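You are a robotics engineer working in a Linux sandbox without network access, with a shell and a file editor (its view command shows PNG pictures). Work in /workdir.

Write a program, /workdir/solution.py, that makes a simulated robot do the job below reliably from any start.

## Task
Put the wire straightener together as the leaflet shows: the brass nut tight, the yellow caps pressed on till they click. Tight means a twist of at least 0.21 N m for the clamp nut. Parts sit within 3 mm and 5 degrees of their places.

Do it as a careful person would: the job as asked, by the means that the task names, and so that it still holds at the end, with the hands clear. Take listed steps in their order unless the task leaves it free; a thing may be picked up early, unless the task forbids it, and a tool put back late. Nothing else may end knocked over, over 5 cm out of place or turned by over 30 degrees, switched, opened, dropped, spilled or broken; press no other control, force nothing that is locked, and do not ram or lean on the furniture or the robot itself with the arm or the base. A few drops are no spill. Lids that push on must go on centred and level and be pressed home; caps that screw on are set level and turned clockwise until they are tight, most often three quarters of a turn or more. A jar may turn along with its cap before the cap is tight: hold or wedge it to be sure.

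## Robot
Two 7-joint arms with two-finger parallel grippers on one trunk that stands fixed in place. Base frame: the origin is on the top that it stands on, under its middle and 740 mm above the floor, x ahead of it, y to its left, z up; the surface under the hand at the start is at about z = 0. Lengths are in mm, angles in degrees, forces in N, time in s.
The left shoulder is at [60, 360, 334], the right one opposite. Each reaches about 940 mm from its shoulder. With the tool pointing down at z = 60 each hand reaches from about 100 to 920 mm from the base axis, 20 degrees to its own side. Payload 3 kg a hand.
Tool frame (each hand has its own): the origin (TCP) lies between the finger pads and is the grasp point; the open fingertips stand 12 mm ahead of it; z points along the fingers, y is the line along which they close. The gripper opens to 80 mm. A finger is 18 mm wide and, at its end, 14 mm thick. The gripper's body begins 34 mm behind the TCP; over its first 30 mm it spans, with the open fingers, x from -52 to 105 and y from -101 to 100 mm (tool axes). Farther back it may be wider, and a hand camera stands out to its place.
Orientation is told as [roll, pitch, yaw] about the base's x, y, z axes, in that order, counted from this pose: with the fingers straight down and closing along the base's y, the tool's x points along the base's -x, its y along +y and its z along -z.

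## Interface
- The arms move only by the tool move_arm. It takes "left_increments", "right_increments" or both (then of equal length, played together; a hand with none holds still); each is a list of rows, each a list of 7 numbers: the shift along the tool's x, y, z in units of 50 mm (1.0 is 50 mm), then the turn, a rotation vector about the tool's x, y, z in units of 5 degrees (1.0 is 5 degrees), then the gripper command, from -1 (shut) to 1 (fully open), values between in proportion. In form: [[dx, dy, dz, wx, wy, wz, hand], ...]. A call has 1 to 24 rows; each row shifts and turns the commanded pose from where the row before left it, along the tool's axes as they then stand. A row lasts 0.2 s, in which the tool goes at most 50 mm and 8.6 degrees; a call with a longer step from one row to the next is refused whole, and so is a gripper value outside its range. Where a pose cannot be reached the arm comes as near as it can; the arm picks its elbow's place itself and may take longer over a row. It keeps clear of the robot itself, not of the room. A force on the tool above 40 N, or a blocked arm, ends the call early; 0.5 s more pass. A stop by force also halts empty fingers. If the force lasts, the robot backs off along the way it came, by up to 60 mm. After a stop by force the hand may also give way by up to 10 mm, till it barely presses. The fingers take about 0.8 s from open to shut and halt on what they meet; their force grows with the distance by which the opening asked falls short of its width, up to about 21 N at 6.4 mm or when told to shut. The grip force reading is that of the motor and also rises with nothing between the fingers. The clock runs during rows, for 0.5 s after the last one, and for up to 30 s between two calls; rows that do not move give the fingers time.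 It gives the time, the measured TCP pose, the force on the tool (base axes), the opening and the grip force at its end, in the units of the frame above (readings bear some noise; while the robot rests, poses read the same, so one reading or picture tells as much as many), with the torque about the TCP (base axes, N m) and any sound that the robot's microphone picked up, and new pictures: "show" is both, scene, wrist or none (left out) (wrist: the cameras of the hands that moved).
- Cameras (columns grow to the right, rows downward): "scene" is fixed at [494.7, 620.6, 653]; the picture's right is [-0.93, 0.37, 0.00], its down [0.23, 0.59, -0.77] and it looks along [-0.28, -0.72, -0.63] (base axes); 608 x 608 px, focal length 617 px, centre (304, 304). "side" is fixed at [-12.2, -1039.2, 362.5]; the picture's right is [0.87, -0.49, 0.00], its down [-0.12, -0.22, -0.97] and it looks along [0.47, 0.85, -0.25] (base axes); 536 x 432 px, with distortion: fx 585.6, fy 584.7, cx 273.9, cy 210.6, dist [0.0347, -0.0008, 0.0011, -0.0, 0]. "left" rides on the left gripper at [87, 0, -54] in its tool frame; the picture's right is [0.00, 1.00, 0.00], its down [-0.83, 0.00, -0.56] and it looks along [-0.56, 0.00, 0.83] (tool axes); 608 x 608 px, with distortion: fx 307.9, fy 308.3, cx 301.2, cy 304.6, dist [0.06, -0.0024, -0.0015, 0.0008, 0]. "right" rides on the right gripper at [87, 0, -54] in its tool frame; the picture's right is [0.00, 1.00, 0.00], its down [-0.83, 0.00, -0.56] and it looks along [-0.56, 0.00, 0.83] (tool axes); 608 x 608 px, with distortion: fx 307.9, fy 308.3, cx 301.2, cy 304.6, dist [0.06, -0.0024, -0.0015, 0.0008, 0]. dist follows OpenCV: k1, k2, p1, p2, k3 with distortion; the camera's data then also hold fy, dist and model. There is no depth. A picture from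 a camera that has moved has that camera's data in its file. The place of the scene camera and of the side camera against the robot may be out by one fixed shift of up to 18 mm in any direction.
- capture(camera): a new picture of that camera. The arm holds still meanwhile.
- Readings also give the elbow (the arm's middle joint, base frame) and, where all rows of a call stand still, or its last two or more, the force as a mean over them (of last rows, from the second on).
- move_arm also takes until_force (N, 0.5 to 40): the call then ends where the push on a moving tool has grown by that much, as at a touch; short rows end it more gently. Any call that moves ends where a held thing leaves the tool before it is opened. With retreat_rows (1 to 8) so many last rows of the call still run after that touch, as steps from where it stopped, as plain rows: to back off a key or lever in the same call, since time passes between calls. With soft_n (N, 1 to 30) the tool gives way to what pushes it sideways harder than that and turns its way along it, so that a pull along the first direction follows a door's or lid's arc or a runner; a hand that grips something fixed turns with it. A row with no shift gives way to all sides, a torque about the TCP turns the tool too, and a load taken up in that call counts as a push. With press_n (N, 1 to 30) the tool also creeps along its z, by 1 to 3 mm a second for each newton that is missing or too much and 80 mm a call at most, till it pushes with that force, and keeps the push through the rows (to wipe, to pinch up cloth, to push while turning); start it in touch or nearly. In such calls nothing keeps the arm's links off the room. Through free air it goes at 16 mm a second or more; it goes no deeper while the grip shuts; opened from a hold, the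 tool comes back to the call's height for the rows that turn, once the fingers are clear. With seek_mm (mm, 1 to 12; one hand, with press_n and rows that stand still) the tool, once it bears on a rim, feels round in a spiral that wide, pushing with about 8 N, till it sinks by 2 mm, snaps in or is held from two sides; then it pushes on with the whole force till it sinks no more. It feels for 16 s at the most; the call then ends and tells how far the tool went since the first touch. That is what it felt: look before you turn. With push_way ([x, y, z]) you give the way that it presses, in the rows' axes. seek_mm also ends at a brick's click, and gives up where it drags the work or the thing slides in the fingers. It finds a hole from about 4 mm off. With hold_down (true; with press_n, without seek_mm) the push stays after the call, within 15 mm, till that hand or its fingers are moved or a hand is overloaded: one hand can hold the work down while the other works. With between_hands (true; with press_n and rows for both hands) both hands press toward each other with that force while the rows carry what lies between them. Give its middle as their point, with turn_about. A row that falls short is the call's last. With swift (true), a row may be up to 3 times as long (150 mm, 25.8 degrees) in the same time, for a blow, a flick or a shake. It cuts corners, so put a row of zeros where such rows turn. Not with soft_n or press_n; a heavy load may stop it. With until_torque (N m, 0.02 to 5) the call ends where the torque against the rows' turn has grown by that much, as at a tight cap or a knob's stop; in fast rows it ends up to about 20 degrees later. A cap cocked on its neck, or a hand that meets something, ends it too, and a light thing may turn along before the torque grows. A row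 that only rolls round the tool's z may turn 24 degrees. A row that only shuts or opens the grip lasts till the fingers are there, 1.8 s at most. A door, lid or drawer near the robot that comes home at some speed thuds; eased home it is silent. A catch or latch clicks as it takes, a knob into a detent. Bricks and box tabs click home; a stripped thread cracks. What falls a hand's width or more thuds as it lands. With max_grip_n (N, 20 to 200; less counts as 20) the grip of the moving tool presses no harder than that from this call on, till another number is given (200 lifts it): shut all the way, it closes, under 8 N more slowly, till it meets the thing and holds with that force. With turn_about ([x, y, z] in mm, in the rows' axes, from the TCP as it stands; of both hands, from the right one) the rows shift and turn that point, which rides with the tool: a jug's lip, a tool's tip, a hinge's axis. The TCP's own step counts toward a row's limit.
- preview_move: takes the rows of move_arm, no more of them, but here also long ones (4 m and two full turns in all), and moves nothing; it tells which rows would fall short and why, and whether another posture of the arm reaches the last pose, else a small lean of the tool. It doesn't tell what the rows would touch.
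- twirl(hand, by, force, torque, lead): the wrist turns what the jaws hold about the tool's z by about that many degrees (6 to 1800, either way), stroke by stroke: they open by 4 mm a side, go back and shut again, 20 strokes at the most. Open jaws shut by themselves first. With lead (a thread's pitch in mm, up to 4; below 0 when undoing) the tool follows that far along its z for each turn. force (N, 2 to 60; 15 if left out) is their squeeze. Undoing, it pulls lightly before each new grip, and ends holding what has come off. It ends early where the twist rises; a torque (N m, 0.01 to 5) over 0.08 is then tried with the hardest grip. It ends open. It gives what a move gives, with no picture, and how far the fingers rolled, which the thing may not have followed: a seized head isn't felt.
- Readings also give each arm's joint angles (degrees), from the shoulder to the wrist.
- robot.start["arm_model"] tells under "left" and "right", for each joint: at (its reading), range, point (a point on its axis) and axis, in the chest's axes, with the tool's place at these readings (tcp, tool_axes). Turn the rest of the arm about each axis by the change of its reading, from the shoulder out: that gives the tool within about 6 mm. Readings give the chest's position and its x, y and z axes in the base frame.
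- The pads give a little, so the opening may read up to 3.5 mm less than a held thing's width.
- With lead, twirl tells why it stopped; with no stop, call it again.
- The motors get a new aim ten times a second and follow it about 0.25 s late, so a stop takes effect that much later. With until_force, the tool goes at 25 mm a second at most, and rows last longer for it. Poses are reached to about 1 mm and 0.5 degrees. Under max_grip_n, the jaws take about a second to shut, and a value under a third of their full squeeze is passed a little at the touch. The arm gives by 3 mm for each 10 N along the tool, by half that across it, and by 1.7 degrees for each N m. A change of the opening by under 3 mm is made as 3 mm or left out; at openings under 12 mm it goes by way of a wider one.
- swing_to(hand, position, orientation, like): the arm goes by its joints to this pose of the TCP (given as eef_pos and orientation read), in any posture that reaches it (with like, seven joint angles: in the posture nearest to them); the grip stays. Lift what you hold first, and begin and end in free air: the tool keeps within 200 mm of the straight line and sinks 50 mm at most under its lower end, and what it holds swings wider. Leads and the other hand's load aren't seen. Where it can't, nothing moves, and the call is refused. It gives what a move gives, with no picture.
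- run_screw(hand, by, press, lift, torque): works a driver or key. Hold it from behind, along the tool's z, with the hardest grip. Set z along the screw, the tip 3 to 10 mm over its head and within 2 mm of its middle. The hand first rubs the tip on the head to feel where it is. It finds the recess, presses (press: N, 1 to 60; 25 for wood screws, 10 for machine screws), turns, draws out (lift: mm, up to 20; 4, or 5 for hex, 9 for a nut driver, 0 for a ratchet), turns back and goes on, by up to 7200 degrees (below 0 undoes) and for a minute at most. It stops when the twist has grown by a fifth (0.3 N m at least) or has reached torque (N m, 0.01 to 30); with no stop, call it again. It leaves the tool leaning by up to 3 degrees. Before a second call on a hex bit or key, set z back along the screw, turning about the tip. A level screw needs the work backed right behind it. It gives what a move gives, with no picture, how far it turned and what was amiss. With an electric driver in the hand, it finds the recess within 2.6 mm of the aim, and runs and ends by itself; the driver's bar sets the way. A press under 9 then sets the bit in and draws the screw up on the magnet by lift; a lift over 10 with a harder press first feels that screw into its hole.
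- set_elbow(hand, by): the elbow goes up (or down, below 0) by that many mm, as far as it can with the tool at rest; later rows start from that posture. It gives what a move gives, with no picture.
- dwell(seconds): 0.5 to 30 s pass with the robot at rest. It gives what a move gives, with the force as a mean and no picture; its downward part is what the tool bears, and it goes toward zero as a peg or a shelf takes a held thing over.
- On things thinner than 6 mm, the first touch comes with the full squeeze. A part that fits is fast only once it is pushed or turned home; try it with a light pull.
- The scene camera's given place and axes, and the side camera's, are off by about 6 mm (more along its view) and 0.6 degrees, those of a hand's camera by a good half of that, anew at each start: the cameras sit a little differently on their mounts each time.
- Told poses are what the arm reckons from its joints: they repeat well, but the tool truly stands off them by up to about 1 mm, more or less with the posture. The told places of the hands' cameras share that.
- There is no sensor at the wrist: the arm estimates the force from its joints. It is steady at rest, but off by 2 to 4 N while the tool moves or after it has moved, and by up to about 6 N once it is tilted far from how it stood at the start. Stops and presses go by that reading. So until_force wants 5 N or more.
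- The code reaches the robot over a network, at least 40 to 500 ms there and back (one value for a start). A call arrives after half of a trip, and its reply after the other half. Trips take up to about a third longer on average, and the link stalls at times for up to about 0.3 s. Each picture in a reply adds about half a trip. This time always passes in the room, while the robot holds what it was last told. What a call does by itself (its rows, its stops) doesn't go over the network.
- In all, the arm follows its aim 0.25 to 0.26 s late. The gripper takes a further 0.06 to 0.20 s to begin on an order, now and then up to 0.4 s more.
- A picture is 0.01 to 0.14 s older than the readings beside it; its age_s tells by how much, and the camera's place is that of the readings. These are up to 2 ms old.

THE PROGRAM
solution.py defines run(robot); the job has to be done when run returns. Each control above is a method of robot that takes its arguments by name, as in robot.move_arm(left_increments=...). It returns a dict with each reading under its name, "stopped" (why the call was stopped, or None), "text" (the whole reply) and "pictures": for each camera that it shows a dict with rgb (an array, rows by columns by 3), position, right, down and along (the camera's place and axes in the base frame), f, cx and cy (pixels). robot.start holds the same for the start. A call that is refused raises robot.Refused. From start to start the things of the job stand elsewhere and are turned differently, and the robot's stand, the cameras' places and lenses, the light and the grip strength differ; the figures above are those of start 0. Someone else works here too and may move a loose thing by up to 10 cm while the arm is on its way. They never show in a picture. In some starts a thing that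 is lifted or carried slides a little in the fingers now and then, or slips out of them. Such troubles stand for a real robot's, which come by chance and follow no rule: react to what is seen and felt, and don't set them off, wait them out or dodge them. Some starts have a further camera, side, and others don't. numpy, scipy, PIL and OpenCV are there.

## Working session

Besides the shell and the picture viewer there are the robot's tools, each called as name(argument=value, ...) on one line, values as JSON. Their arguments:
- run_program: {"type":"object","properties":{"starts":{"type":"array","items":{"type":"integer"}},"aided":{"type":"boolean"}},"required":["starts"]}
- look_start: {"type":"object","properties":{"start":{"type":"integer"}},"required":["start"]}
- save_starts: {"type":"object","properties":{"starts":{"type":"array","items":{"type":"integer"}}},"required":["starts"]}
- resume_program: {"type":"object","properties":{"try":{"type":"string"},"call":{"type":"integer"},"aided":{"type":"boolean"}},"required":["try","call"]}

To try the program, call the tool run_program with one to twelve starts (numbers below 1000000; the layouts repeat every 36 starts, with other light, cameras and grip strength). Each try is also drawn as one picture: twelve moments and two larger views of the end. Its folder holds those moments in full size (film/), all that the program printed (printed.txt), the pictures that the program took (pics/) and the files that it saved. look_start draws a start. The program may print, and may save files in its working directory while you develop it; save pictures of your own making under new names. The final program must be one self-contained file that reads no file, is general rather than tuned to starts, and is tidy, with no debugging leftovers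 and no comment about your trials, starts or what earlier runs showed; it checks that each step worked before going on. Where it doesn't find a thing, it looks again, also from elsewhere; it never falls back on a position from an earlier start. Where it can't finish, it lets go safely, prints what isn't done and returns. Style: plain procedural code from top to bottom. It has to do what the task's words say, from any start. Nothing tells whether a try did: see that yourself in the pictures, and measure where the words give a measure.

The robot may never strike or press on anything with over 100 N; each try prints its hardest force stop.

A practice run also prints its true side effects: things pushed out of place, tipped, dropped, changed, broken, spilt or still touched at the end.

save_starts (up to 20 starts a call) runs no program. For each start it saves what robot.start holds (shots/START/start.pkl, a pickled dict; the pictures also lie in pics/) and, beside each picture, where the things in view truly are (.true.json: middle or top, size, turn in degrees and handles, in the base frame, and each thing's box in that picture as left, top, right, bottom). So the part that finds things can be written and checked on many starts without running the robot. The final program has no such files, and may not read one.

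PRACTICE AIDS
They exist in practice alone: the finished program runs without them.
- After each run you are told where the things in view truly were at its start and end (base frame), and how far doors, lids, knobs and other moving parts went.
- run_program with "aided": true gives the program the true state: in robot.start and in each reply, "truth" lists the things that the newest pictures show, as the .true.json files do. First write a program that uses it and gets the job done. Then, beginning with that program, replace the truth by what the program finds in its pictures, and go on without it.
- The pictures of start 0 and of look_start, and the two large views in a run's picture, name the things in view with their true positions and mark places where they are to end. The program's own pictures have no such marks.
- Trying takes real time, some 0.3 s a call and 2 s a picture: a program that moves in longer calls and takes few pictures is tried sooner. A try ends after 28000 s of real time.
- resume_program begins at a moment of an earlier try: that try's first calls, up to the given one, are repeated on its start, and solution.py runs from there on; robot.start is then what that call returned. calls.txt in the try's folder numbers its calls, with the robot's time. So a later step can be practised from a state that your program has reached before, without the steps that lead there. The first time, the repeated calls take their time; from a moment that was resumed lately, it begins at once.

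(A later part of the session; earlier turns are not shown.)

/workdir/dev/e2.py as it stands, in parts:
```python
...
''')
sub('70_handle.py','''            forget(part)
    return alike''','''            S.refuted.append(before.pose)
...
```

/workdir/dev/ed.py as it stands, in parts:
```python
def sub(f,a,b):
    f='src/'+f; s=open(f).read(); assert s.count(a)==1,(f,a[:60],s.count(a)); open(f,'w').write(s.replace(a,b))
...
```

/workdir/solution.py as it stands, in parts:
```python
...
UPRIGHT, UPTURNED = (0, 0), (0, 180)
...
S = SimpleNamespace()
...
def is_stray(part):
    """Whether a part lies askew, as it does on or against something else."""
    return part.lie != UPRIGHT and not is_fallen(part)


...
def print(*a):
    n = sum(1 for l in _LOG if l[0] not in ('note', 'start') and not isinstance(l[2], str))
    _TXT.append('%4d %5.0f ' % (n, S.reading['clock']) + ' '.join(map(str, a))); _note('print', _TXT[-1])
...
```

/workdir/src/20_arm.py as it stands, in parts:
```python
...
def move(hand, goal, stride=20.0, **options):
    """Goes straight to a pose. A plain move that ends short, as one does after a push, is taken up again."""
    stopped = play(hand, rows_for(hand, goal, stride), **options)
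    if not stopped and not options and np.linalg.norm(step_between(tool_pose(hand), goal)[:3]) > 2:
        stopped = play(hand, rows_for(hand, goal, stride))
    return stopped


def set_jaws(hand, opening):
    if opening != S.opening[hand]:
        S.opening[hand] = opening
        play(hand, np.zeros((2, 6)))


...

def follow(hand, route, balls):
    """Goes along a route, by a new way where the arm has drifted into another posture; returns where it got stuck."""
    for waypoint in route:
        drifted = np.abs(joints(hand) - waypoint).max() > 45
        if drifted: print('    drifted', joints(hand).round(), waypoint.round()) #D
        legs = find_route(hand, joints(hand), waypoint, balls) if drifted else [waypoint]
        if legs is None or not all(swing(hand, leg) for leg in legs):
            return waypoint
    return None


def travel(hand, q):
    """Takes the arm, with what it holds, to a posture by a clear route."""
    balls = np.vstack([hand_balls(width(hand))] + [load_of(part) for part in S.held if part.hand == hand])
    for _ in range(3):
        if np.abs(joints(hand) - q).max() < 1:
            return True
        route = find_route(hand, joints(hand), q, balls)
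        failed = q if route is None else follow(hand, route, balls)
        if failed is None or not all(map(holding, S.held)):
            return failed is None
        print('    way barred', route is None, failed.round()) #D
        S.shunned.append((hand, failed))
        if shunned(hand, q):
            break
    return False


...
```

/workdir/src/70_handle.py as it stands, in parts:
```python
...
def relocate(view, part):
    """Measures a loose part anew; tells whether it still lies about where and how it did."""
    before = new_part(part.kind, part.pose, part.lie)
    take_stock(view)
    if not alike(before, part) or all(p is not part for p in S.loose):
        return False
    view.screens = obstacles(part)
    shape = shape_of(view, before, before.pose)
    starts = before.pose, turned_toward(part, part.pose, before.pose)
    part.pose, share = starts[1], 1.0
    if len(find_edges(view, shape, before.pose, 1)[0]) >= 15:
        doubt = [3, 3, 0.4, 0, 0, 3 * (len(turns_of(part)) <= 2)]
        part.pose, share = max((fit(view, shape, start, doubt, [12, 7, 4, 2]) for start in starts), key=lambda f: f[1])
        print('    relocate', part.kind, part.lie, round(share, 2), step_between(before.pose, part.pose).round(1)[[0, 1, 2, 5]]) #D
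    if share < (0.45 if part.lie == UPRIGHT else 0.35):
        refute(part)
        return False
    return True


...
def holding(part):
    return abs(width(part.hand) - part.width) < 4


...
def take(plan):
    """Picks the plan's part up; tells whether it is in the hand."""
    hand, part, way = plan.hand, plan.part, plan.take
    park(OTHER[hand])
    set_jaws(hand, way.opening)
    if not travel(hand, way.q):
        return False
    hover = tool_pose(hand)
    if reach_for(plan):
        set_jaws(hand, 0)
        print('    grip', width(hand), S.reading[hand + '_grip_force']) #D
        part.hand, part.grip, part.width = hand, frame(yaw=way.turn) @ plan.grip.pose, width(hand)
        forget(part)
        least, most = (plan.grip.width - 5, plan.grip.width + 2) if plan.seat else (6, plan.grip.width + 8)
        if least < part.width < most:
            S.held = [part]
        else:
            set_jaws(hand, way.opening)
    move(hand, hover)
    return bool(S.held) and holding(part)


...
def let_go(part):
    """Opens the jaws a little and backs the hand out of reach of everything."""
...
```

```bash
cd /workdir && cat src/30_see.py src/40_find.py
```

```text
# ---------------------------------------------------------------- pictures

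TABLE_COLOUR = np.array([130.0, 120.0, 100.0])
GREEN, RED, BLUE, YELLOW, BRASS = (-1, 1, 0), (1, -1, 0), (-1, 0, 1), (1, 0, -1), (0, 1, -1)
BRIGHT, DARK = (1, 0, 0), (-0.34, -0.33, -0.33)


def told_mount(hand):
    picture = S.reading["pictures"][hand]
    camera = np.eye(4)
    camera[:3, :3] = Rotation.from_matrix(np.array([picture[k] for k in ("right", "down", "along")]).T).as_matrix()
    camera[:3, 3] = picture["position"]
    return np.linalg.inv(tool_pose(hand)) @ camera


def camera_of(view):
    return view.tool @ S.mount[view.hand]


def depth(view, points):
    camera = camera_of(view)
    return (points - camera[:3, 3]) @ camera[:3, 2]


def project(view, points):
    camera = camera_of(view)
    seen = (points - camera[:3, 3]) @ camera[:3, :3]
    x, y = (seen[..., i] / np.maximum(seen[..., 2], 1) for i in (0, 1))
    k1, k2, p1, p2, k3 = view.dist
    r = np.minimum(x * x + y * y, 6)
    bent = np.stack([x * k + 2 * p1 * x * y + p2 * (r + 2 * x * x), y * k + p1 * (r + 2 * y * y) + 2 * p2 * x * y], -1)
    return bent * view.focal + view.centre


def on_level(view, pixels, z):
    """Where the rays through the pixels meet the given height."""
    flat = cv2.undistortPoints((np.reshape(pixels, (-1, 1, 2)) - view.centre) / view.focal, np.eye(3), view.dist)
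    camera = camera_of(view)
    rays = np.c_[flat[:, 0], np.ones(len(flat))] @ camera[:3, :3].T
    return camera[:3, 3] + rays * (z - camera[2, 3]) / np.minimum(rays[:, 2:], -1e-3)


def cover(view, mask, points, margin=0):
    """Sets the pixels that the convex body of these points takes up."""
    ahead = depth(view, points) > 15
    if ahead.any():
        hull = cv2.convexHull(project(view, points[ahead]).round().astype(np.int32))
        cv2.fillConvexPoly(mask, hull, 1)
        if margin:
            cv2.polylines(mask, [hull], True, 1, 2 * margin)
    return mask


def read_at(image, pixels, outside):
    """The image's values at the nearest pixels."""
    column, row = np.moveaxis(np.rint(pixels).astype(int), -1, 0)
    inside = (column >= 3) & (row >= 3) & (column < image.shape[1] - 3) & (row < image.shape[0] - 3)
    return np.where(inside, image[row * inside, column * inside], outside)


def robot_mask(view):
    """The pixels that the fingers, the arms and the mast take up."""
    mask = np.zeros(view.rgb.shape[:2], np.uint8)
    half = width(view.hand) / 2
    bodies = [grid([-30, 24], np.linspace(-100, 100, 9), [-36])]
    for s in (1, -1):
        bodies += [grid([-9, 9], [s * half, s * (half + 14)], [-9, 12]),
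                   np.vstack([grid([-9, 9], [s * (half + 4), s * (half + 15)], [-6]),
                              grid([-11, 11], [s * (half + 6), s * (half + 28)], [-36])])]
    for body in bodies:
        cover(view, mask, apply(view.tool, body), 4)
    cover(view, mask, np.vstack([ring(0, 0, 0, 50), ring(0, 0, 60, 50)]), 2)
    cover(view, mask, grid([-120, 72], [-27, 27], [60, 112]), 2)
    for hand in HANDS:
        x, y = S.model[hand]["point"][0][:2]
        cover(view, mask, np.vstack([ring(x, y, 0, 74), ring(x - 100, y, 0, 96), ring(x, y, 200, 62)]))
        for *centre, radius in whole_arm(hand, joints(hand)):
            if radius > 40 and depth(view, centre) > 1.7 * radius:
                cover(view, mask, centre + radius * np.vstack([np.roll(ring(0, 0, 0, 1, 8), i, 1) for i in range(3)]))
    return mask


def look(hand):
    """A picture from the hand's camera, with colours scaled so that the table always looks alike."""
    picture = S.robot.capture(camera=hand)["pictures"][hand]
    view = SimpleNamespace(hand=hand, tool=tool_pose(hand), rgb=np.array(picture["rgb"], np.float32),
                           focal=np.array([picture["f"], picture.get("fy", picture["f"])]),
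                           centre=np.array([picture["cx"], picture["cy"]]) - 0.5,
                           dist=np.array(picture.get("dist", np.zeros(5)), float))
    view.hidden, view.screens = robot_mask(view), []
    spots = project(view, grid(np.arange(100, 480, 10), np.arange(-420, 420, 10), [0]))
    column, row = np.rint(spots[read_at(view.hidden, spots, 1) == 0]).astype(int).T
    table = np.median(view.rgb[row, column] if len(row) > 100 else view.rgb[view.hidden == 0], 0)
    tint = S.tint.setdefault(hand, TABLE_COLOUR / table)
    view.rgb = cv2.GaussianBlur(view.rgb * np.float32(tint * TABLE_COLOUR[1] / (tint * table)[1]), (0, 0), 0.7)
    return view


# ---------------------------------------------------------------- fitting shapes to edges

def slab(half_x, half_y, top, chamfer):
    """A block with chamfered edges."""
    x, y = half_x - chamfer, half_y - chamfer
    return np.vstack([grid([-half_x, half_x], [-y, y], [chamfer, top - chamfer]), grid([-x, x], [-y, y], [top]),
                      grid([-x, x], [-half_y, half_y], [chamfer, top - chamfer])])


# Convex outlines, each with the colour that is stronger inside it than outside and the least step at its edge.
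SHAPES = {
    "plate": [(slab(62.5, 150, PLATE_TOP, 3), GREEN, 3)]
             + [(lathed((51.2, 5), (53, 3.5), at=at), BRIGHT, 8) for at in PLATE_STUDS]
             + [(lathed((26.3, 10), (28, 8.5), at=at), BRIGHT, 8) for at in PLATE_STUDS]
             + [(lathed((30.8, 4), at=at), BRIGHT, 8) for at in PINS[::2]]
             + [(grid([x - 19.5, x + 19.5], [y - 13.5, y + 13.5], [28]), BRIGHT, 8) for x, y in SOCKETS]
             + [(lathed((16.8, 8.3), at=at), BRIGHT, 8) for at in BOLTS],
    "slide": [(slab(29, 56, 12, 0.5), RED, 8)]
             + [(lathed((12, 4.3), at=(16, y)), (-1, 0, 0), 8) for y in (-42, 0, 42)]
             + [(lathed((35.2, 5), (37, 3.5), at=(-17, y)), (0, 1, 0), 8) for y in (-32, 32)],
    "roller": [],
    "cap": [(lathed((1.3, 10.93), (13.5, 10.93), (15, 9.4)), YELLOW, 8)],
    "nut": [(lathed((20, 15.65), (35, 15.65), (36, 14.6)), BRASS, 5), (lathed((0, 11.25), (19, 11.25)), BRASS, 5)],
    "guide": [(grid([-7.7, 7.7], [-13.7, 13.7], [0.6, 34]), DARK, 6)],
    "leaflet": [(np.array([[x, y, z] for x, z in ((0, 2), (LEAFLET_RUN, LEAFLET_HEIGHT))
                           for y in (-LEAFLET_HALF_WIDTH, LEAFLET_HALF_WIDTH)]), BRIGHT, 8)],
}

# Round marks that show only on a face turned to the camera: the face's frame, radius, colour and least step.
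MARKS = {
    "slide": [],
    "roller": [(frame(z=8, pitch=pitch) @ frame(z=z), radius, colour, least) for pitch in (0, 180)
               for z, radius, colour, least in ((6.95, 15.87, BLUE, 5), (7.2, 8.6, YELLOW, 5), (6.9, 5.1, DARK, 8))],
    "cap": [(frame(z=1.1, pitch=180), 5.15, DARK, 8)],
    "nut": [(frame(z=34.8), 4.25, DARK, 8), (frame(z=1, pitch=180), 4.25, DARK, 8)],
    "guide": [(frame(8 * s, 0, 20, pitch=90 * s), 5.6, BRIGHT, 8) for s in (1, -1)],
}


def marks_of(view, part, pose):
    """The outlines of a part's marks that face the camera."""
    shape = []
    for face, radius, colour, least in MARKS[part.kind]:
        face = own_frame(part) @ face
        eye = apply(np.linalg.inv(pose @ face), camera_of(view)[:3, 3])
        if eye[2] > 0.25 * np.linalg.norm(eye):
            shape.append((apply(face, lathed((0, radius))), colour, least))
    return shape


def shape_of(view, part, pose):
    own = own_frame(part)
    return [(apply(own, corners), *look) for corners, *look in SHAPES[part.kind]] + marks_of(view, part, pose)


def outline(view, pose, corners):
    """Points a few pixels apart round the outline of a convex body, and the outward directions there."""
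    pixels = project(view, apply(pose, corners))
    a = cv2.convexHull(pixels.astype(np.float32), returnPoints=False)[:, 0]
    b = np.roll(a, -1)
    along = pixels[b] - pixels[a]
    length = np.linalg.norm(along, axis=1)
    ends = np.r_[0, np.cumsum(length)]
    spacing = max(2.5, ends[-1] / 400)
    at = np.arange(spacing / 2, ends[-1], spacing)
    k = np.searchsorted(ends, at) - 1
    t = (at - ends[k]) / length[k]
    clear = (length[k] < 12) | (np.minimum(t, 1 - t) * length[k] > 2.5)
    k, t = k[clear], t[clear, None]
    return corners[a[k]] * (1 - t) + corners[b[k]] * t, np.c_[along[k, 1], -along[k, 0]] / length[k, None]


def screened(view, points):
    """Which of the points lie in or behind the blocks that are taken as screens in this picture."""
    toward = camera_of(view)[:3, 3] - points
    rays = points + np.arange(2, 90, 3)[:, None, None] * toward / np.linalg.norm(toward, axis=1, keepdims=True)
    behind = np.zeros(len(points), bool)
    for solid in view.screens:
        behind |= ((beside(rays, solid) <= 0) & (rays[..., 2] < solid[6])).any(0)
    return behind


def find_edges(view, shape, pose, reach):
    """The outlines' points in sight, their outward directions, and the edge found for each (NaN if none)."""
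    offsets = np.arange(-reach - 1, reach + 1.01, 0.5)
    result = [(np.zeros((0, 3)), np.zeros((0, 2)), np.zeros((0, 2)))]
    shape = [entry for entry in shape if depth(view, apply(pose, entry[0])).min() > 15]
    filled = {colour: np.zeros_like(view.hidden) for _, colour, _ in shape}
    for corners, colour, _ in shape:
        cover(view, filled[colour], apply(pose, corners))
    for corners, colour, least in shape:
        points, normals = outline(view, pose, corners)
        pixels = project(view, apply(pose, points))
        sight = (read_at(view.hidden, pixels, 1) == 0) & (read_at(filled[colour], pixels + 2 * normals, 0) == 0)
        sight &= ~screened(view, apply(pose, points))
        points, normals, pixels = points[sight], normals[sight], pixels[sight]
        lines = pixels[:, None] + offsets[:, None] * normals[:, None]
        lines = np.stack([lines + k * normals[:, None, ::-1] * [1, -1] for k in (-1, 0, 1)])
        profile = sum(weight * map_coordinates(view.rgb[..., c], [lines[..., 1], lines[..., 0]], order=1).mean(0)
                      for c, weight in enumerate(colour) if weight)
        drop = profile[:, :-2] - profile[:, 2:]
        peak = np.argmax(drop[:, 1:-1], 1) + 1
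        before, best, after = (drop[np.arange(len(peak)), peak + i] for i in (-1, 0, 1))
        offset = offsets[peak + 1] + 0.25 * (before - after) / np.minimum(before - 2 * best + after, -1e-6)
        edges = pixels + normals * offset[:, None]
        real = (best > least) & (best >= before) & (best >= after) & (read_at(view.hidden, edges, 1) == 0)
        result.append((points, normals, np.where(real[:, None], edges, np.nan)))
    return [np.concatenate(column) for column in zip(*result)]


def fit(view, shape, pose, doubt, reaches, axes=np.eye(4)):
    """Moves a shape onto the picture's edges; also tells what share of its outline is then matched.

    doubt tells how far the pose may be off along and about each of the axes, which are given in its own frame.
    """
    def moved(step):
        return pose @ axes @ nudge(step * doubt) @ np.linalg.inv(axes)

    def misses(step):
        return ((project(view, apply(moved(step), points[real])) - edges[real]) * normals[real]).sum(1)

    step = np.zeros(6)
    for reach in reaches:
        points, normals, edges = find_edges(view, shape, moved(step), reach)
        real = ~np.isnan(edges[:, 0])
        if real.sum() < 8:
            return pose, 0.0
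        miss = misses(step)
        slope = np.array([misses(step + 1e-3 * unit) - miss for unit in np.eye(6)]).T / 1e-3
        change = np.zeros(6)
        for _ in range(6):
            weight = 1 / (1 + ((miss + slope @ change) / (reach / 5)) ** 2)
            change = -np.linalg.solve((slope.T * weight) @ slope + np.eye(6), slope.T @ (weight * miss) + step)
        step += change
    return moved(step), (np.abs(misses(step)) < 1).sum() / len(real)


# ---------------------------------------------------------------- finding things

SAME_COLOUR = (["slide"], ["cap", "nut"], ["roller"], ["guide"])


def coloured(view, kind):
    """The pixels that have the colour of that kind of thing."""
    r, g, b = np.moveaxis(view.rgb, -1, 0)
    if kind == "plate":
        return (g > 1.1 * r) & (g > 1.06 * b)
    if kind == "slide":
        return (g < 0.55 * r) & (r > 45)
    if kind == "roller":
        return (b > 1.2 * g) & (b > 1.2 * r) & (b > 40)
    if kind == "guide":
        return (np.maximum(r, b) < 52) | ((r < 92) & (b > 0.9 * r) & (b < 1.15 * r) & (g < 1.1 * r))
    return (b < 0.58 * g) & (g > 0.55 * r) & (r > 50)


def patches(mask, least):
    """The convex hulls of a mask's patches, as pixels."""
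    contours = cv2.findContours(mask.astype(np.uint8), cv2.RETR_EXTERNAL, cv2.CHAIN_APPROX_SIMPLE)[0]
    return [cv2.convexHull(c)[:, 0] for c in contours if cv2.contourArea(c) >= least]


def overlap(view, hull, corners):
    """The common part of a patch and a convex body's outline, as a share of both together."""
    a, b = hull.astype(np.float32), cv2.convexHull(project(view, corners).astype(np.float32))
    common = cv2.intersectConvexConvex(a, b)[0]
    return common / (cv2.contourArea(a) + cv2.contourArea(b) - common)


def rectangle(view, hull, z):
    """The middle, the heading of the short side and the sides of a patch that lies at height z."""
    (x, y), (a, b), yaw = cv2.minAreaRect(on_level(view, hull, z)[:, :2].astype(np.float32))
    return x, y, yaw + 90 * (a > b), min(a, b), max(a, b)


def find_leaflet(views):
    """Tries the leaflet's outline all over the table for the place where it is bright inside and dark outside."""
    def border(inset):
        slant = np.hypot(LEAFLET_RUN, LEAFLET_HEIGHT)
        across, up = LEAFLET_HALF_WIDTH - inset, slant - inset
        face = np.vstack([grid([inset, up], np.linspace(-180, 180, 7)), grid(np.linspace(30, 270, 6), [-across, across])])
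        return np.c_[face[:, 0] * LEAFLET_RUN / slant, face[:, 1], face[:, 0] * LEAFLET_HEIGHT / slant]

    places = grid(np.arange(340, 700, 9), np.arange(-400, 400, 9), [0])
    brightness = [np.where(view.hidden, np.nan, view.rgb[..., 0]) for view in views]
    best, leaflet = 300, None
    for yaw in range(-27, 28, 3):
        score = 0
        for view, image in zip(views, brightness):
            inner, outer = (read_at(image, project(view, places[:, None] + apply(frame(yaw=yaw), border(inset))), np.nan)
                            for inset in (10, -10))
            score += np.nansum(np.clip(np.minimum(inner - outer, inner - TABLE_COLOUR[0]), -30, 30), 1)
        if score.max() > best:
            best, leaflet = score.max(), frame(*places[score.argmax()], yaw)
    if leaflet is None:
        return None
    fits = [fit(view, SHAPES["leaflet"], leaflet, [6, 6, 0, 0, 0, 2], [8, 5, 4]) for view in views]
    return max(fits, key=lambda f: f[1])[0]


def leaflet_mask(view):
    corners = np.vstack([grid([-3, LEAFLET_DEPTH], [-1, 1], [0]), grid([LEAFLET_RUN], [-1, 1], [LEAFLET_HEIGHT])])
    corners[:, 1] *= LEAFLET_HALF_WIDTH
    corners = apply(S.leaflet, corners)
    edges = np.vstack([np.linspace(a, b, 12) for a in corners for b in corners])
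    return cover(view, np.zeros_like(view.hidden), edges, 2)


def find_plate(views):
    best, plate = 0.3, None
    for view in views:
        for hull in patches(coloured(view, "plate") & ~(view.hidden | leaflet_mask(view)).astype(bool), 1500):
            x, y, yaw, short, long = rectangle(view, hull, PLATE_TOP)
            if abs(short - 130) < 20 and abs(long - 303) < 20:
                for turn in (0, 180):
                    pose, share = fit(view, SHAPES["plate"], frame(x, y, 0, yaw + turn), [5, 5, 3, 0, 0, 2], [6, 4, 2])
                    if share > best:
                        best, plate = share, pose
    return plate


def body(part):
    """The corners of what shows as one patch of the part's colour."""
    own = lathed((14.95, 15.87)) if part.kind == "roller" else SOLID[part.kind]
    return apply(own_frame(part), own)


def over_plate(points):
    return (np.abs(apply(np.linalg.inv(S.plate), points)[..., :2]) < [62.5, 150]).all(-1)


def guesses(view, hull, kind, lie):
    """Parts that lie on the table in this way and would show much like the patch, the likeliest first."""
    part = new_part(kind, np.eye(4), lie)
    corners = body(part)
    middle = (corners.min(0) + corners.max(0)) / 2
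    moments = cv2.moments(hull)
    centre = np.array([moments["m10"], moments["m01"]]) / moments["m00"]
    if any(over_plate(on_level(view, centre, middle[2] + z)[0]) for z in (0, PLATE_TOP)):
        return []
    x, y, _ = on_level(view, centre, middle[2])[0]
    if kind == "slide":
        yaws = rectangle(view, hull, middle[2])[2] + np.array([0, 180])
    else:
        yaws = np.arange(0, 360 / len(turns_of(part)), 20)
    poses = [frame(x, y, 0, yaw) @ frame(*-middle[:2]) for yaw in yaws]
    rated = sorted(((overlap(view, hull, apply(pose, corners)), pose) for pose in poses), key=lambda r: -r[0])
    return [new_part(kind, pose, lie) for share, pose in rated[:6] if share > 0.42]


def rate(view, hull, part):
    """Fits a guess to the picture and scores it; tells how much speaks for it, with its marks and what is known."""
    turn = 10 * (len(turns_of(part)) <= 2)
    part.pose, share = fit(view, shape_of(view, part, part.pose), part.pose, [3, 3, 0, 0, 0, turn], [5, 3, 2])
    part.score = share * overlap(view, hull, apply(part.pose, body(part)))
    points, normals, edges = find_edges(view, marks_of(view, part, part.pose), part.pose, 2)
    misses = ((project(view, apply(part.pose, points)) - edges) * normals).sum(1)
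    marked = (np.abs(misses) < 1.5).sum() / max(len(misses), 8)
    known = any(apart(part.pose, p.pose) < 18 and alike(part, p) for p in S.loose)
    far = np.linalg.norm(camera_of(view)[:3, 3] - part.pose[:3, 3]) > 380
    if part.score < (0.45 if part.lie == UPRIGHT else 0.4) or (part.lie == UPTURNED and marked < 0.4 and not known):
        return 0.0
    belief = (0.35 if far else 0.12) if known else 0 if part.lie == UPRIGHT else -0.4 if far else -0.1
    return part.score + 0.45 * marked + belief


def identify(view, hull, kinds):
    """The part that explains a patch best, if any does."""
    best, found = 0.3, None
    lies = [(kind, lie) for kind in kinds for lie in [UPRIGHT] + FALLEN[kind]]
    for kind, lie in sorted(lies, key=lambda entry: on_its_side(entry[1])):
        parts = [new_part(kind, p.pose, lie) for p in S.loose
                 if (p.kind, p.lie) == (kind, lie) and overlap(view, hull, apply(p.pose, body(p))) > 0.42]
        if not (on_its_side(lie) and found and found.score > 0.85):
            parts += guesses(view, hull, kind, lie)
        for part in parts:
            merit = rate(view, hull, part)
            if merit > best:
                best, found = merit, part
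    return found


def out_of_sight(view, parts):
    """The pixels that the robot, the leaflet, the plate's sockets and these parts take up."""
    taken = view.hidden | leaflet_mask(view)
    taken[[0, -1]] = taken[:, [0, -1]] = 1
    for part in parts:
        cover(view, taken, apply(part.pose, body(part)), 4)
    for x, y in SOCKETS:
        cover(view, taken, apply(S.plate, grid([x - 19, x + 19], [y - 13, y + 13], [PLATE_TOP, 28])), 1)
    return taken


def sightings(view, taken):
    """The loose parts that a picture shows whole."""
    rim = cv2.dilate(taken, np.ones((3, 3), np.uint8))
    eye = camera_of(view)[:3, 3]
    found = []
    for kinds in SAME_COLOUR:
        for hull in patches(coloured(view, kinds[0]) & (taken == 0), 25):
            x, y, _ = on_level(view, hull.mean(0), 10)[0]
            steep = np.hypot(x - eye[0], y - eye[1]) < 2.8 * eye[2]
            if steep and -50 < x < 720 and abs(y) < 850 and not rim[hull[:, 1], hull[:, 0]].any():
                part = identify(view, hull, kinds)
                if part and all(apart(part.pose, other.pose) > 20 for other in found + S.refuted):
                    found.append(part)
    return found


def missing(kind):
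    """How many parts of the kind are neither fitted nor in a hand nor known to lie about."""
    return COUNT[kind] - sum(part.kind == kind for part in S.loose + S.fitted + S.held)


def forget(part):
    S.loose = [p for p in S.loose if p is not part]


def take_stock(view):
    """Brings the list of loose parts up to date with a picture."""
    taken = out_of_sight(view, S.fitted)
    seen = sightings(view, taken)
    for part in list(S.loose):
        twin = next((s for s in seen if apart(s.pose, part.pose) < 18), None)
        if twin:
            seen = [s for s in seen if s is not twin]
            if twin.score > (0.45 if twin.kind == part.kind else part.score):
                vars(part).update(vars(twin))
            continue
        place = cover(view, np.zeros_like(taken), apply(part.pose, body(part))) > 0
        in_sight = place.any() and not taken[place].any() and shape_of(view, part, part.pose)
        if in_sight and coloured(view, part.kind)[place].mean() < 0.1:
            forget(part)
    for part in seen:
        S.loose.append(part)
        if missing(part.kind) < 0:
            forget(min((p for p in S.loose if p.kind == part.kind), key=lambda p: p.score))


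def unexplained(view, kind):
    """Rates pixels: 1 where they have the kind's colour but show no known part, 0 where one could hide, else -1."""
    kinds = next(kinds for kinds in SAME_COLOUR if kind in kinds)
    taken = out_of_sight(view, [part for part in S.loose + S.fitted if part.kind in kinds])
    hiding = np.zeros_like(taken)
    for part in S.loose + S.fitted:
        cover(view, hiding, apply(part.pose, solid_of(part)))
    r, g, b = np.moveaxis(view.rgb, -1, 0)
    shadow = (kind == "guide") & ((g > 1.08 * r + 2) | (b > 1.15 * r + 2) | (r > 1.25 * g + 3))
    return np.where(taken, 0.0, np.where(coloured(view, kind) & ~shadow, 1.0, hiding - 1.0))


def best_fit(points, votes, corner, step, places):
    """The pose, bred from these places, in which the points lie on many votes and show broadly; and their mean vote."""
    turns = Rotation.from_quat(S.random.normal(size=(len(places), 4)))
    for spread in np.geomspace(1, 0.06, 24):
        places = places + S.random.normal(0, 6 * spread, places.shape)
        turns = Rotation.from_rotvec(S.random.normal(0, 0.4 * spread, places.shape)) * turns
        clouds = points @ turns.as_matrix().transpose(0, 2, 1)
        backing = map_coordinates(votes, ((clouds + places[:, None] - corner) / step).T, order=1, cval=-1).mean(0)
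        breadth = np.linalg.det(clouds.transpose(0, 2, 1)[:, :2] @ clouds[..., :2]) ** 0.15
        best = np.repeat(np.argsort(-backing * breadth)[:len(places) // 10], 10)
        places, turns = places[best], turns[best]
    return places[0], turns[0], backing[best[0]]


def find_stray(views, kind, corner, far_corner, step, least):
    """The part, turned in any way within a box, that unexplained pixels back best, if so many pictures back it."""
    axes = [np.arange(a, b, step) for a, b in zip(corner, far_corner)]
    points = grid(*axes)
    votes = sum(read_at(unexplained(view, kind), project(view, points), 0) for view in views)
    votes = np.where((points[:, 2] > PLATE_TOP * over_plate(points) - 2) & (points[:, 2] < 75), votes, -len(views))
    if votes.max() < least:
        return None
    corners = body(new_part(kind, np.eye(4)))
    middle = corners.mean(0)
    a, b = S.random.choice(corners - middle, (2, 200))
    along, outward = S.random.random((2, 200, 1))
    inner = 0.8 * a if kind == "roller" else (a + along * (b - a)) * outward ** 0.25
    places = S.random.choice(points[votes >= 0.7 * votes.max()], 1500)
    place, turn, backing = best_fit(inner, votes.reshape([len(axis) for axis in axes]), corner, step, places)
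    yaw, pitch, spin = turn.as_euler("ZYZ", degrees=True)
    part = new_part(kind, np.eye(4), (spin, pitch - 180 * (kind == "roller" and pitch > 90)))
    part.pose = frame(*place, yaw) @ frame(*-apply(own_frame(part), middle))
    part.score = backing / len(views)
    return part if backing >= least else None
```

```bash
cd /workdir && cat src/50_survey.py src/60_plan.py; cat dev/ed.py; cat dev/x4.py
```

```text
# ---------------------------------------------------------------- surveying

# Poses of the left tool as x, y, z, yaw and pitch; the right one's are mirrored.
OVERVIEWS = [(340, 200, 520, -15, 10), (330, 60, 480, 0, 5), (330, 380, 480, -10, 5)]
SWEEP = [(430, 130, 350, 0, 34), (430, 450, 350, 0, 34)]
WIDER_SWEEP = [(500, 380, 350, 0, 10), (330, 40, 330, 0, 40), (520, 80, 400, 0, 25), (380, 560, 330, 40, 25),
               (400, 250, 250, -90, 25), (400, 250, 250, 90, 25)]


def look_from(hand, x, y, z, yaw, pitch):
    side = SIDE[hand]
    return look(hand) if go_to(hand, frame(x, side * y, z, side * yaw, pitch) @ DOWN) else None


def look_at(hand, place, height, wrist, tilt):
    """A picture of a place from above, with the wrist turned from the arm's bearing and the hand leaning outward."""
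    x, y = place[:2, 3] - S.model[hand]["point"][0][:2]
    for further, higher in ((0, 0), (12, 0), (0, 70), (24, 70), (-15, 70)):
        outward = frame(*place[:2, 3], 0, np.degrees(np.arctan2(y, x)), tilt + further)
        if go_to(hand, outward @ frame(yaw=SIDE[hand] * wrist) @ frame(-15, 0, height + higher) @ DOWN):
            return look(hand)
    return None


def calibration(views):
    """The camera's true seat on the hand, and the plate's pose, that agree best with all these pictures."""
    hand = views[0].hand
    marks = grid([-50, 50], [-120, 0, 120], [PLATE_TOP, 45])
    seen = []
    for view in views:
        pose, share = fit(view, SHAPES["plate"], S.plate, [6, 6, 6, 1, 1, 1], [14, 9, 5, 3, 2])
        if share > 0.4:
            seen.append((view, project(view, apply(pose, marks))))
    mount = S.mount[hand]

    def misses(step):
        S.mount[hand] = mount @ nudge(step[:6])
        points = apply(S.plate @ nudge(step[6:]), marks)
        height = S.plate[2, 3] + step[8]
        return np.r_[np.ravel([project(view, points) - pixels for view, pixels in seen]) / 2,
                     step[:6] / [3, 3, 3, 0.4, 0.4, 0.4], step[6:] / [9, 9, 9, 0.2, 0.2, 2], height]

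    step = least_squares(misses, np.zeros(12)).x
    print('   mount', hand, step[:6].round(1), 'rms', round(2 * misses(step)[:-13].std(), 2)) #D
    S.mount[hand], S.plate = mount @ nudge(step[:6]), S.plate @ nudge(step[6:])
    return len(seen) >= 3


def calibrate(hand):
    """Looks at the plate with the hand turned and tilted in several ways."""
    angles = ((-125, 25), (-125, 0), (-45, 0), (-45, 25), (35, 25), (35, 0))
    views = list(filter(None, [look_at(hand, S.plate, 176, wrist, tilt) for wrist, tilt in angles]))
    return len(views) >= 3 and calibration(views)


def sweep(hand, poses, done=lambda: False):
    """Takes stock from these poses in turn till that is done; returns the pictures."""
    views = []
    for pose in poses:
        view = not done() and look_from(hand, *pose)
        if view:
            take_stock(view)
            views.append(view)
    return views


def survey():
    """Finds the leaflet, the plate and the parts; returns what is amiss, if anything."""
    for hand in HANDS:
        move(hand, raised(tool_pose(hand), max(0, 400 - tool_pose(hand)[2, 3])), 40)
    views = []
    for pose in OVERVIEWS:
        views += filter(None, [look_from(hand, *pose) for hand in HANDS])
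        S.leaflet = find_leaflet(views)
        S.plate = None if S.leaflet is None else find_plate(views)
        if S.plate is not None:
            break
    else:
        return "the leaflet and the plate were not both found"
    for hand in HANDS[::-1]:
        if not calibrate(hand):
            return "the plate could not be measured"
        for view in views:
            if view.hand == hand:
                take_stock(view)
        sweep(hand, SWEEP)
    S.leaflet = next(pose for pose in (find_leaflet(views), S.leaflet) if pose is not None)
    for hand in HANDS:
        sweep(hand, WIDER_SWEEP, lambda: not any(map(missing, COUNT)))
    return None


# ---------------------------------------------------------------- planning

CARRY_HEIGHT = 78.0
RELAY_COST = 150.0
LEANS = (0, 14, 22, 29, 35)


def tip_depth(lean):
    """How far the fingertips reach below the TCP."""
    return 12 * np.cos(np.radians(lean)) + 9 * np.sin(np.radians(abs(lean)))


def new_grip(pose, across, turns, cost=0.0):
    """The tool's pose as seen from a part's, the width between the fingers, and the turns that it may be given."""
    return SimpleNamespace(pose=pose, width=float(across), turns=turns, cost=cost)


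def grips_of(part, lean=0, rough=False):
    """Ways to hold a part. Rough ones do for moving it out of a tight place, but not for fitting it."""
    length, across, top = np.ptp(solid_of(part), axis=0)
    floor = 2.0
    if is_stray(part):
        floor -= part.pose[2, 3]
        sides = [(0, 0, top / 2 + above, yaw, np.ptp(solid_of(part) @ frame(yaw=yaw)[:3, 1]))
                 for yaw in range(0, 180, 15) for above in (3, 8, 12, 16)]
    elif part.kind == "slide":
        sides, floor = [(-17, 0, 28, yaw, 74) for yaw in (0, 180)], 14.5
        if rough:
            sides += [(-17, y, 28, yaw, 10) for y in (-32, 32) for yaw in range(0, 360, 30)]
    elif on_its_side(part.lie):
        sides = [(0, 0, top / 2 + 4, yaw, length if yaw % 180 else across) for yaw in (0, 90, 180, 270)]
    elif part.kind == "guide":
        sides = [(0, 0, 30, 90, 16), (0, 0, 30, 0, 28)]
        if rough:
            sides += [(0, 0, 30, yaw, 27) for yaw in (65, 115)]
    else:
        z = {"nut": 31 if part.lie == UPRIGHT else 16, "roller": 14, "cap": 16.5}[part.kind]
        sides = [(x, 0, z, 0, across) for x in ((0, -4, 4) if rough else (0,))]
    lowest = floor + tip_depth(lean) - 6 * np.cos(np.radians(lean))
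    return [new_grip(frame(x, y, max(z - 6, lowest), yaw, -lean) @ frame(z=6) @ DOWN, size, turns_of(part),
                     (4 * z + 2 * size) * is_stray(part)) for x, y, z, yaw, size in sides if size < 75]


def turnovers(part):
    """Pairs of grips: to take a fallen part leaning one way, and to put it down leaning the other."""
    held = apply(own_frame(part), np.array([0, 0, {"nut": 28, "roller": 8, "cap": 7.5, "guide": 18}[part.kind]]))
    solid = solid_of(part) - held
    pairs = []
    for yaw, before, after in ((180, 32, -48), (0, 48, -32)):
        height = -apply(frame(pitch=after - before), solid)[:, 2].min()
        back = max(0, *((2 + tip_depth(lean) - z) / np.cos(np.radians(lean))
                        for z, lean in ((held[2], before), (height, after))))
        tool, across = frame(z=back, yaw=yaw) @ DOWN, np.ptp(solid[:, 1])
        pairs.append((new_grip(frame(*held, pitch=before) @ tool, across, turns_of(part)),
                      new_grip(frame(z=height, pitch=after) @ tool, across, (0,))))
    return pairs


def hand_room(tools, opening, blocks):
    balls = place_balls(tools, hand_balls(opening)).reshape(-1, 4)
    return min(gap_to_blocks(balls, blocks), gap_to_leaflet(balls) - 6, gap_to_trunk(balls) - S.wariness)


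def follow(hand, q, tools):
    """The postures in which the tool passes these poses, as far as it gets."""
    path = []
    for tool in tools:
        q, there = inverse(hand, q, tool, rounds=8)
        if not there[0]:
            break
        path.append(q[0])


def best_way(hand, pose, grip, gaps, but=None):
    """The easiest straight way down to a grip on a part at this pose, with the jaws wider by one of the gaps."""
    x, y = pose[:2, 3] - S.model[hand]["point"][0][:2]
    if np.hypot(x, y) > 830:
        return None
    blocks = obstacles(but)
    heights = np.linspace(0, max(30, CARRY_HEIGHT - pose[2, 3]), 7) / -grip.pose[2, 2]
    options = []
    for turn in grip.turns:
        tool = pose @ frame(yaw=turn) @ grip.pose
        line = np.array([tool @ frame(z=-h) for h in heights])
        for gap in gaps:
            room = hand_room(line, grip.width + gap, blocks)
            if room > 1.2:
                wrist = wrap(yaw_of(tool) - np.degrees(np.arctan2(y, x)))
                cost = 3 * (gaps[0] - gap) + 60 / min(room, 12) + abs(wrist) / 20 + S.random.random() * S.whim
                cost += grip.cost
                options.append(SimpleNamespace(cost=cost, turn=turn, line=line, opening=grip.width + gap))
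                break
    ways = []
    for way in sorted(options, key=lambda option: option.cost):
        for q in postures(hand, way.line[0])[:3]:
            path = follow(hand, q, way.line)
            if len(path) >= 6 and not shunned(hand, path[-1]):
                balls = hand_balls(way.opening)
                things, robot, table = arm_gaps(hand, path, balls[balls[:, 3] > 7.5], blocks, PARKED)
                if min(things, table) > 1 and robot > -1:
                    way.q, way.cost = path[-1], way.cost + awkwardness(hand, path).max() + max(0, 50 - robot) / 3
                    ways.append(way)
                    break
        if len(ways) == 3:
            break
    return min(ways, key=lambda w: w.cost, default=None)


def way_to_take(hand, part, grip):
    gaps = [gap for gap in (24, 14, 8) if grip.width + gap <= 80] or [80 - grip.width]
    return best_way(hand, part.pose, grip, gaps, part)


def way_to_put(hand, pose, grip, but=None):
    return best_way(hand, pose, grip, (6,), but)


def plans_for(parts, endings):
    """Ways to take one of the parts with a hand and a grip with which it can be fitted."""
    plans = []
    for hand, grip, put in endings:
        for part in parts:
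            take = part.lie == UPRIGHT and way_to_take(hand, part, grip)
            if take:
                cost = take.cost + put.cost + 10 * (np.abs(joints(hand) - PARKED).max() < 8)
                plans.append(SimpleNamespace(cost=cost, hand=hand, part=part, grip=grip, take=take, put=put, seat=True))
    return plans


def free_spots(part):
    """Places on the table with much room round them, the most central first."""
    blocks = obstacles(part)
    reach = 65 if part.kind == "slide" else 22
    spots = []
    for x, y in grid(np.arange(140, 520, 20), np.arange(-420, 421, 20)):
        ball = np.array([[x, y, 0, reach]])
        room = min(gap_to_blocks(ball, blocks), gap_to_leaflet(ball) - 30, gap_to_trunk(ball) - 60)
        if room > 8:
            spots.append((np.hypot(x - 330, y) / 12 - min(room, 30), x, y))
    return [(x, y) for _, x, y in sorted(spots)]


def can_go_on(part, endings):
    """Whether a part could be fitted from where it stands, or turned over from where it lies."""
    if not is_fallen(part):
        return not endings or any(plan.cost < RELAY_COST for plan in plans_for([part], endings))
    ways = (way_to_take(hand, part, grip) for grip, _ in turnovers(part) for hand in HANDS)
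    return any(way and way.cost < 90 for way in ways)


def way_to_spot(hand, part, grip, lie=UPRIGHT, endings=()):
    """An easy way to put a part down on a free place from which the work can go on, once it lies there as told."""
    grip = new_grip(grip.pose, grip.width, (0,))
    for x, y in free_spots(part)[:80:4]:
        ways = [(way_to_put(hand, frame(x, y, 0, yaw), grip, part), yaw) for yaw in range(0, 360, 30)]
        for way, yaw in sorted((w for w in ways if w[0] and w[0].cost < 90), key=lambda w: w[0].cost):
            there = new_part(part.kind, frame(x, y, 0, yaw), lie)
            if can_go_on(there, endings):
                return way
            if len(turns_of(there)) > 2:
                break
    return None


def relay_for(parts, endings=()):
    """A way to move one of the parts to a free place; a fallen one is turned toward upright if there is room."""
    stages = [[(part, first, last, UPRIGHT if on_its_side(part.lie) else FALLEN[part.kind][0])
               for part in filter(is_fallen, parts) for first, last in turnovers(part)]]
    stages += [[(part, grip, grip, part.lie) for part in parts for grip in grips_of(part, lean, True)] for lean in LEANS]
    for stage in stages:
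        takes = [(way_to_take(hand, *entry[:2]), hand, *entry) for entry in stage for hand in HANDS]
        for take, hand, part, first, last, lie in sorted((t for t in takes if t[0]), key=lambda t: t[0].cost)[:6]:
            put = way_to_spot(hand, part, last, lie, endings)
            if put:
                return SimpleNamespace(cost=take.cost + put.cost + RELAY_COST, hand=hand, part=part, grip=first,
                                       take=take, put=put, seat=False)
    return None


def clear_round(parts):
    """A way to move a neighbour of these parts to a free place."""
    return relay_for([p for p in S.loose if any(0 < apart(p.pose, part.pose) < 130 for part in parts)])


def make_plan(kind, seat):
    """Which part to take with which hand, and where to bring it: to its seat or first to a free place."""
    strays = list(filter(is_stray, S.loose))
    if strays:
        return relay_for(strays) or clear_round(strays)
    parts = [part for part in S.loose if part.kind == kind]
    seated = new_part(kind, S.plate @ seat)
    endings = [(hand, grip, way_to_put(hand, seated.pose, grip)) for hand in HANDS for grip in grips_of(seated)]
    endings = [ending for ending in endings if ending[2]]
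    plans = plans_for(parts, endings)
    if endings and min((plan.cost for plan in plans), default=np.inf) > RELAY_COST + 40:
        plans += filter(None, [relay_for(parts, endings)])
    return min(plans, key=lambda plan: plan.cost, default=None) or clear_round(parts if endings else [seated])
def sub(f,a,b):
    f='src/'+f; s=open(f).read(); assert s.count(a)==1,(f,a[:60],s.count(a)); open(f,'w').write(s.replace(a,b))
def fn(f,name,new):
    """replace the top-level function by new text"""
    import re
    f='src/'+f; s=open(f).read(); m=re.search(r'^def %s\(.*?(?=\n\n\n|\Z)'%name,s,re.S|re.M); assert m,name
    tail=s[m.end():]; open(f,'w').write(s[:m.start()]+new.strip('\n')+(tail if tail else '\n'))
def run(robot):
    _restore(robot); _fix(); S.reading=robot.start
    hand=min(HANDS,key=lambda h:tool_pose(h)[2,3]); S.opening[hand]=48.0
    def nut(key='yaw'):
        r=robot.capture(camera=hand)
        return [t[key] for t in r.get('truth',[]) if 'nut' in str(t.get('name'))]
    def roll(by,stride,**o):
        n=int(np.ceil(abs(by)/stride))
        return play(hand,[[0,0,0,0,0,by/n/5]]*n,**o)
    home=np.r_[360,50*SIDE[hand],59.5]
    y0=wrap(yaw_of(tool_pose(hand))+150)
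    def F(): return S.reading[hand+'_wrist_force'],S.reading[hand+'_torque'],tool_pose(hand)[:3,3].round(1)
    def back():
        y=yaw_of(tool_pose(hand)); roll(-((y0-y+30)%360-30),15); move(hand,frame(*home,y0)@DOWN)
    def stroke(rows,grip=0,**o):
        back(); set_jaws(hand,grip)
        st=play(hand,[[0,0,0,0,0,a/5] for a in rows],**o); f=F()
        set_jaws(hand,40)
        print('rows',len(rows),grip,o,'rolled',round(wrap(y0-yaw_of(tool_pose(hand)))),'stop',bool(st),'nut',nut(),f)
    for k in range(2): stroke([6]*20)
    stroke([3]*5)
    for T in (0.25,0.25,0.25,0.25,0.3,0.3,0.3,0.3,0.35,0.35,0.35):
        stroke([24,24],until_torque=T)
    for T in (0.2,0.2,0.2,0.2,0.25,0.25,0.25,0.25):
        stroke([24,24],40,until_torque=T)
```

```bash
cd /workdir && cat > /tmp/e1.py <<'EOF'
import sys; sys.path.insert(0,'dev')
from ed import sub, fn
sub('20_arm.py','def follow(hand, route, balls):','def go_along(hand, route, balls):')
sub('20_arm.py','else follow(hand, route, balls)','else go_along(hand, route, balls)')
sub('60_plan.py','def follow(hand, q, tools):','def postures_along(hand, q, tools):')
sub('60_plan.py','path = follow(hand, q, way.line)','path = postures_along(hand, q, way.line)')
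sub('70_handle.py','if share < (0.45 if part.lie == UPRIGHT else 0.35):','if share < (0.35 if part.lie != UPRIGHT else 0.25 if part.kind == "roller" else 0.45):')
sub('70_handle.py','''            set_jaws(hand, way.opening)
    move(hand, hover)
''','''            set_jaws(hand, way.opening)
    if S.held and is_stray(part) and move(hand, hover, 5, until_force=15) and holding(part):
        let_go(part)
    move(hand, hover)
''')
EOF
python3 /tmp/e1.py && python3 dev/build.py && python3 - <<'EOF'
import ast,collections
t=ast.parse(open('/workdir/solution.py').read())
c=collections.Counter(n.name for n in t.body if isinstance(n,ast.FunctionDef))
print([k for k,v in c.items() if v>1])
names=collections.Counter(n.id for n in ast.walk(t) if isinstance(n,ast.Name))
print('unused fn',[k for k in c if names[k]==0])
top=[x.id for n in t.body if isinstance(n,ast.Assign) for tt in n.targets for x in ast.walk(tt) if isinstance(x,ast.Name)]
print('unused const',[k for k in top if names[k]<2], 'dups',[k for k,v in collections.Counter(top).items() if v>1])
# locals that shadow functions
for n in t.body:
    if isinstance(n,ast.FunctionDef):
        loc={x.id for x in ast.walk(n) if isinstance(x,ast.Name) and isinstance(x.ctx,ast.Store)}|{a.arg for a in n.args.args}
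        s=loc&set(c)
        if s: print(n.name,'shadows',s)
for i,l in enumerate(open('/workdir/solution.py'),1):
    if len(l)>121: print(i,len(l))
EOF
wc -l solution.py; which pyflakes; python3 -m pyflakes solution.py 2>&1 | head; cat dev/build.py
```

```text
[]
unused fn ['run']
unused const [] dups []
robot_mask shadows {'body'}
shape_of shadows {'look'}
plans_for shadows {'take'}
relay_for shadows {'take'}
110 124
798 123
807 122
1265 122
1713 solution.py
python3.13: No module named pyflakes
import sys,glob,re
src=''.join(open(f).read() for f in sorted(glob.glob('src/*.py')))
clean=''.join(l for l in src.splitlines(True) if not l.rstrip().endswith('#D'))
open('dev/prog.py','w').write(src+'\ndef _note(*a): pass\ndef _mark(*a): pass\n')
if len(sys.argv)>1:
    extra=''.join(open(f).read() for f in sys.argv[2:])
    open('solution.py','w').write(src+'\n'+extra+open('dev/wrap.py').read())
else: open('solution.py','w').write(clean.rstrip()+'\n')
compile(open('solution.py').read(),'solution.py','exec')which: no pyflakes in (/usr/local/sbin:/usr/local/bin:/usr/sbin:/usr/bin:/sbin:/bin)
```

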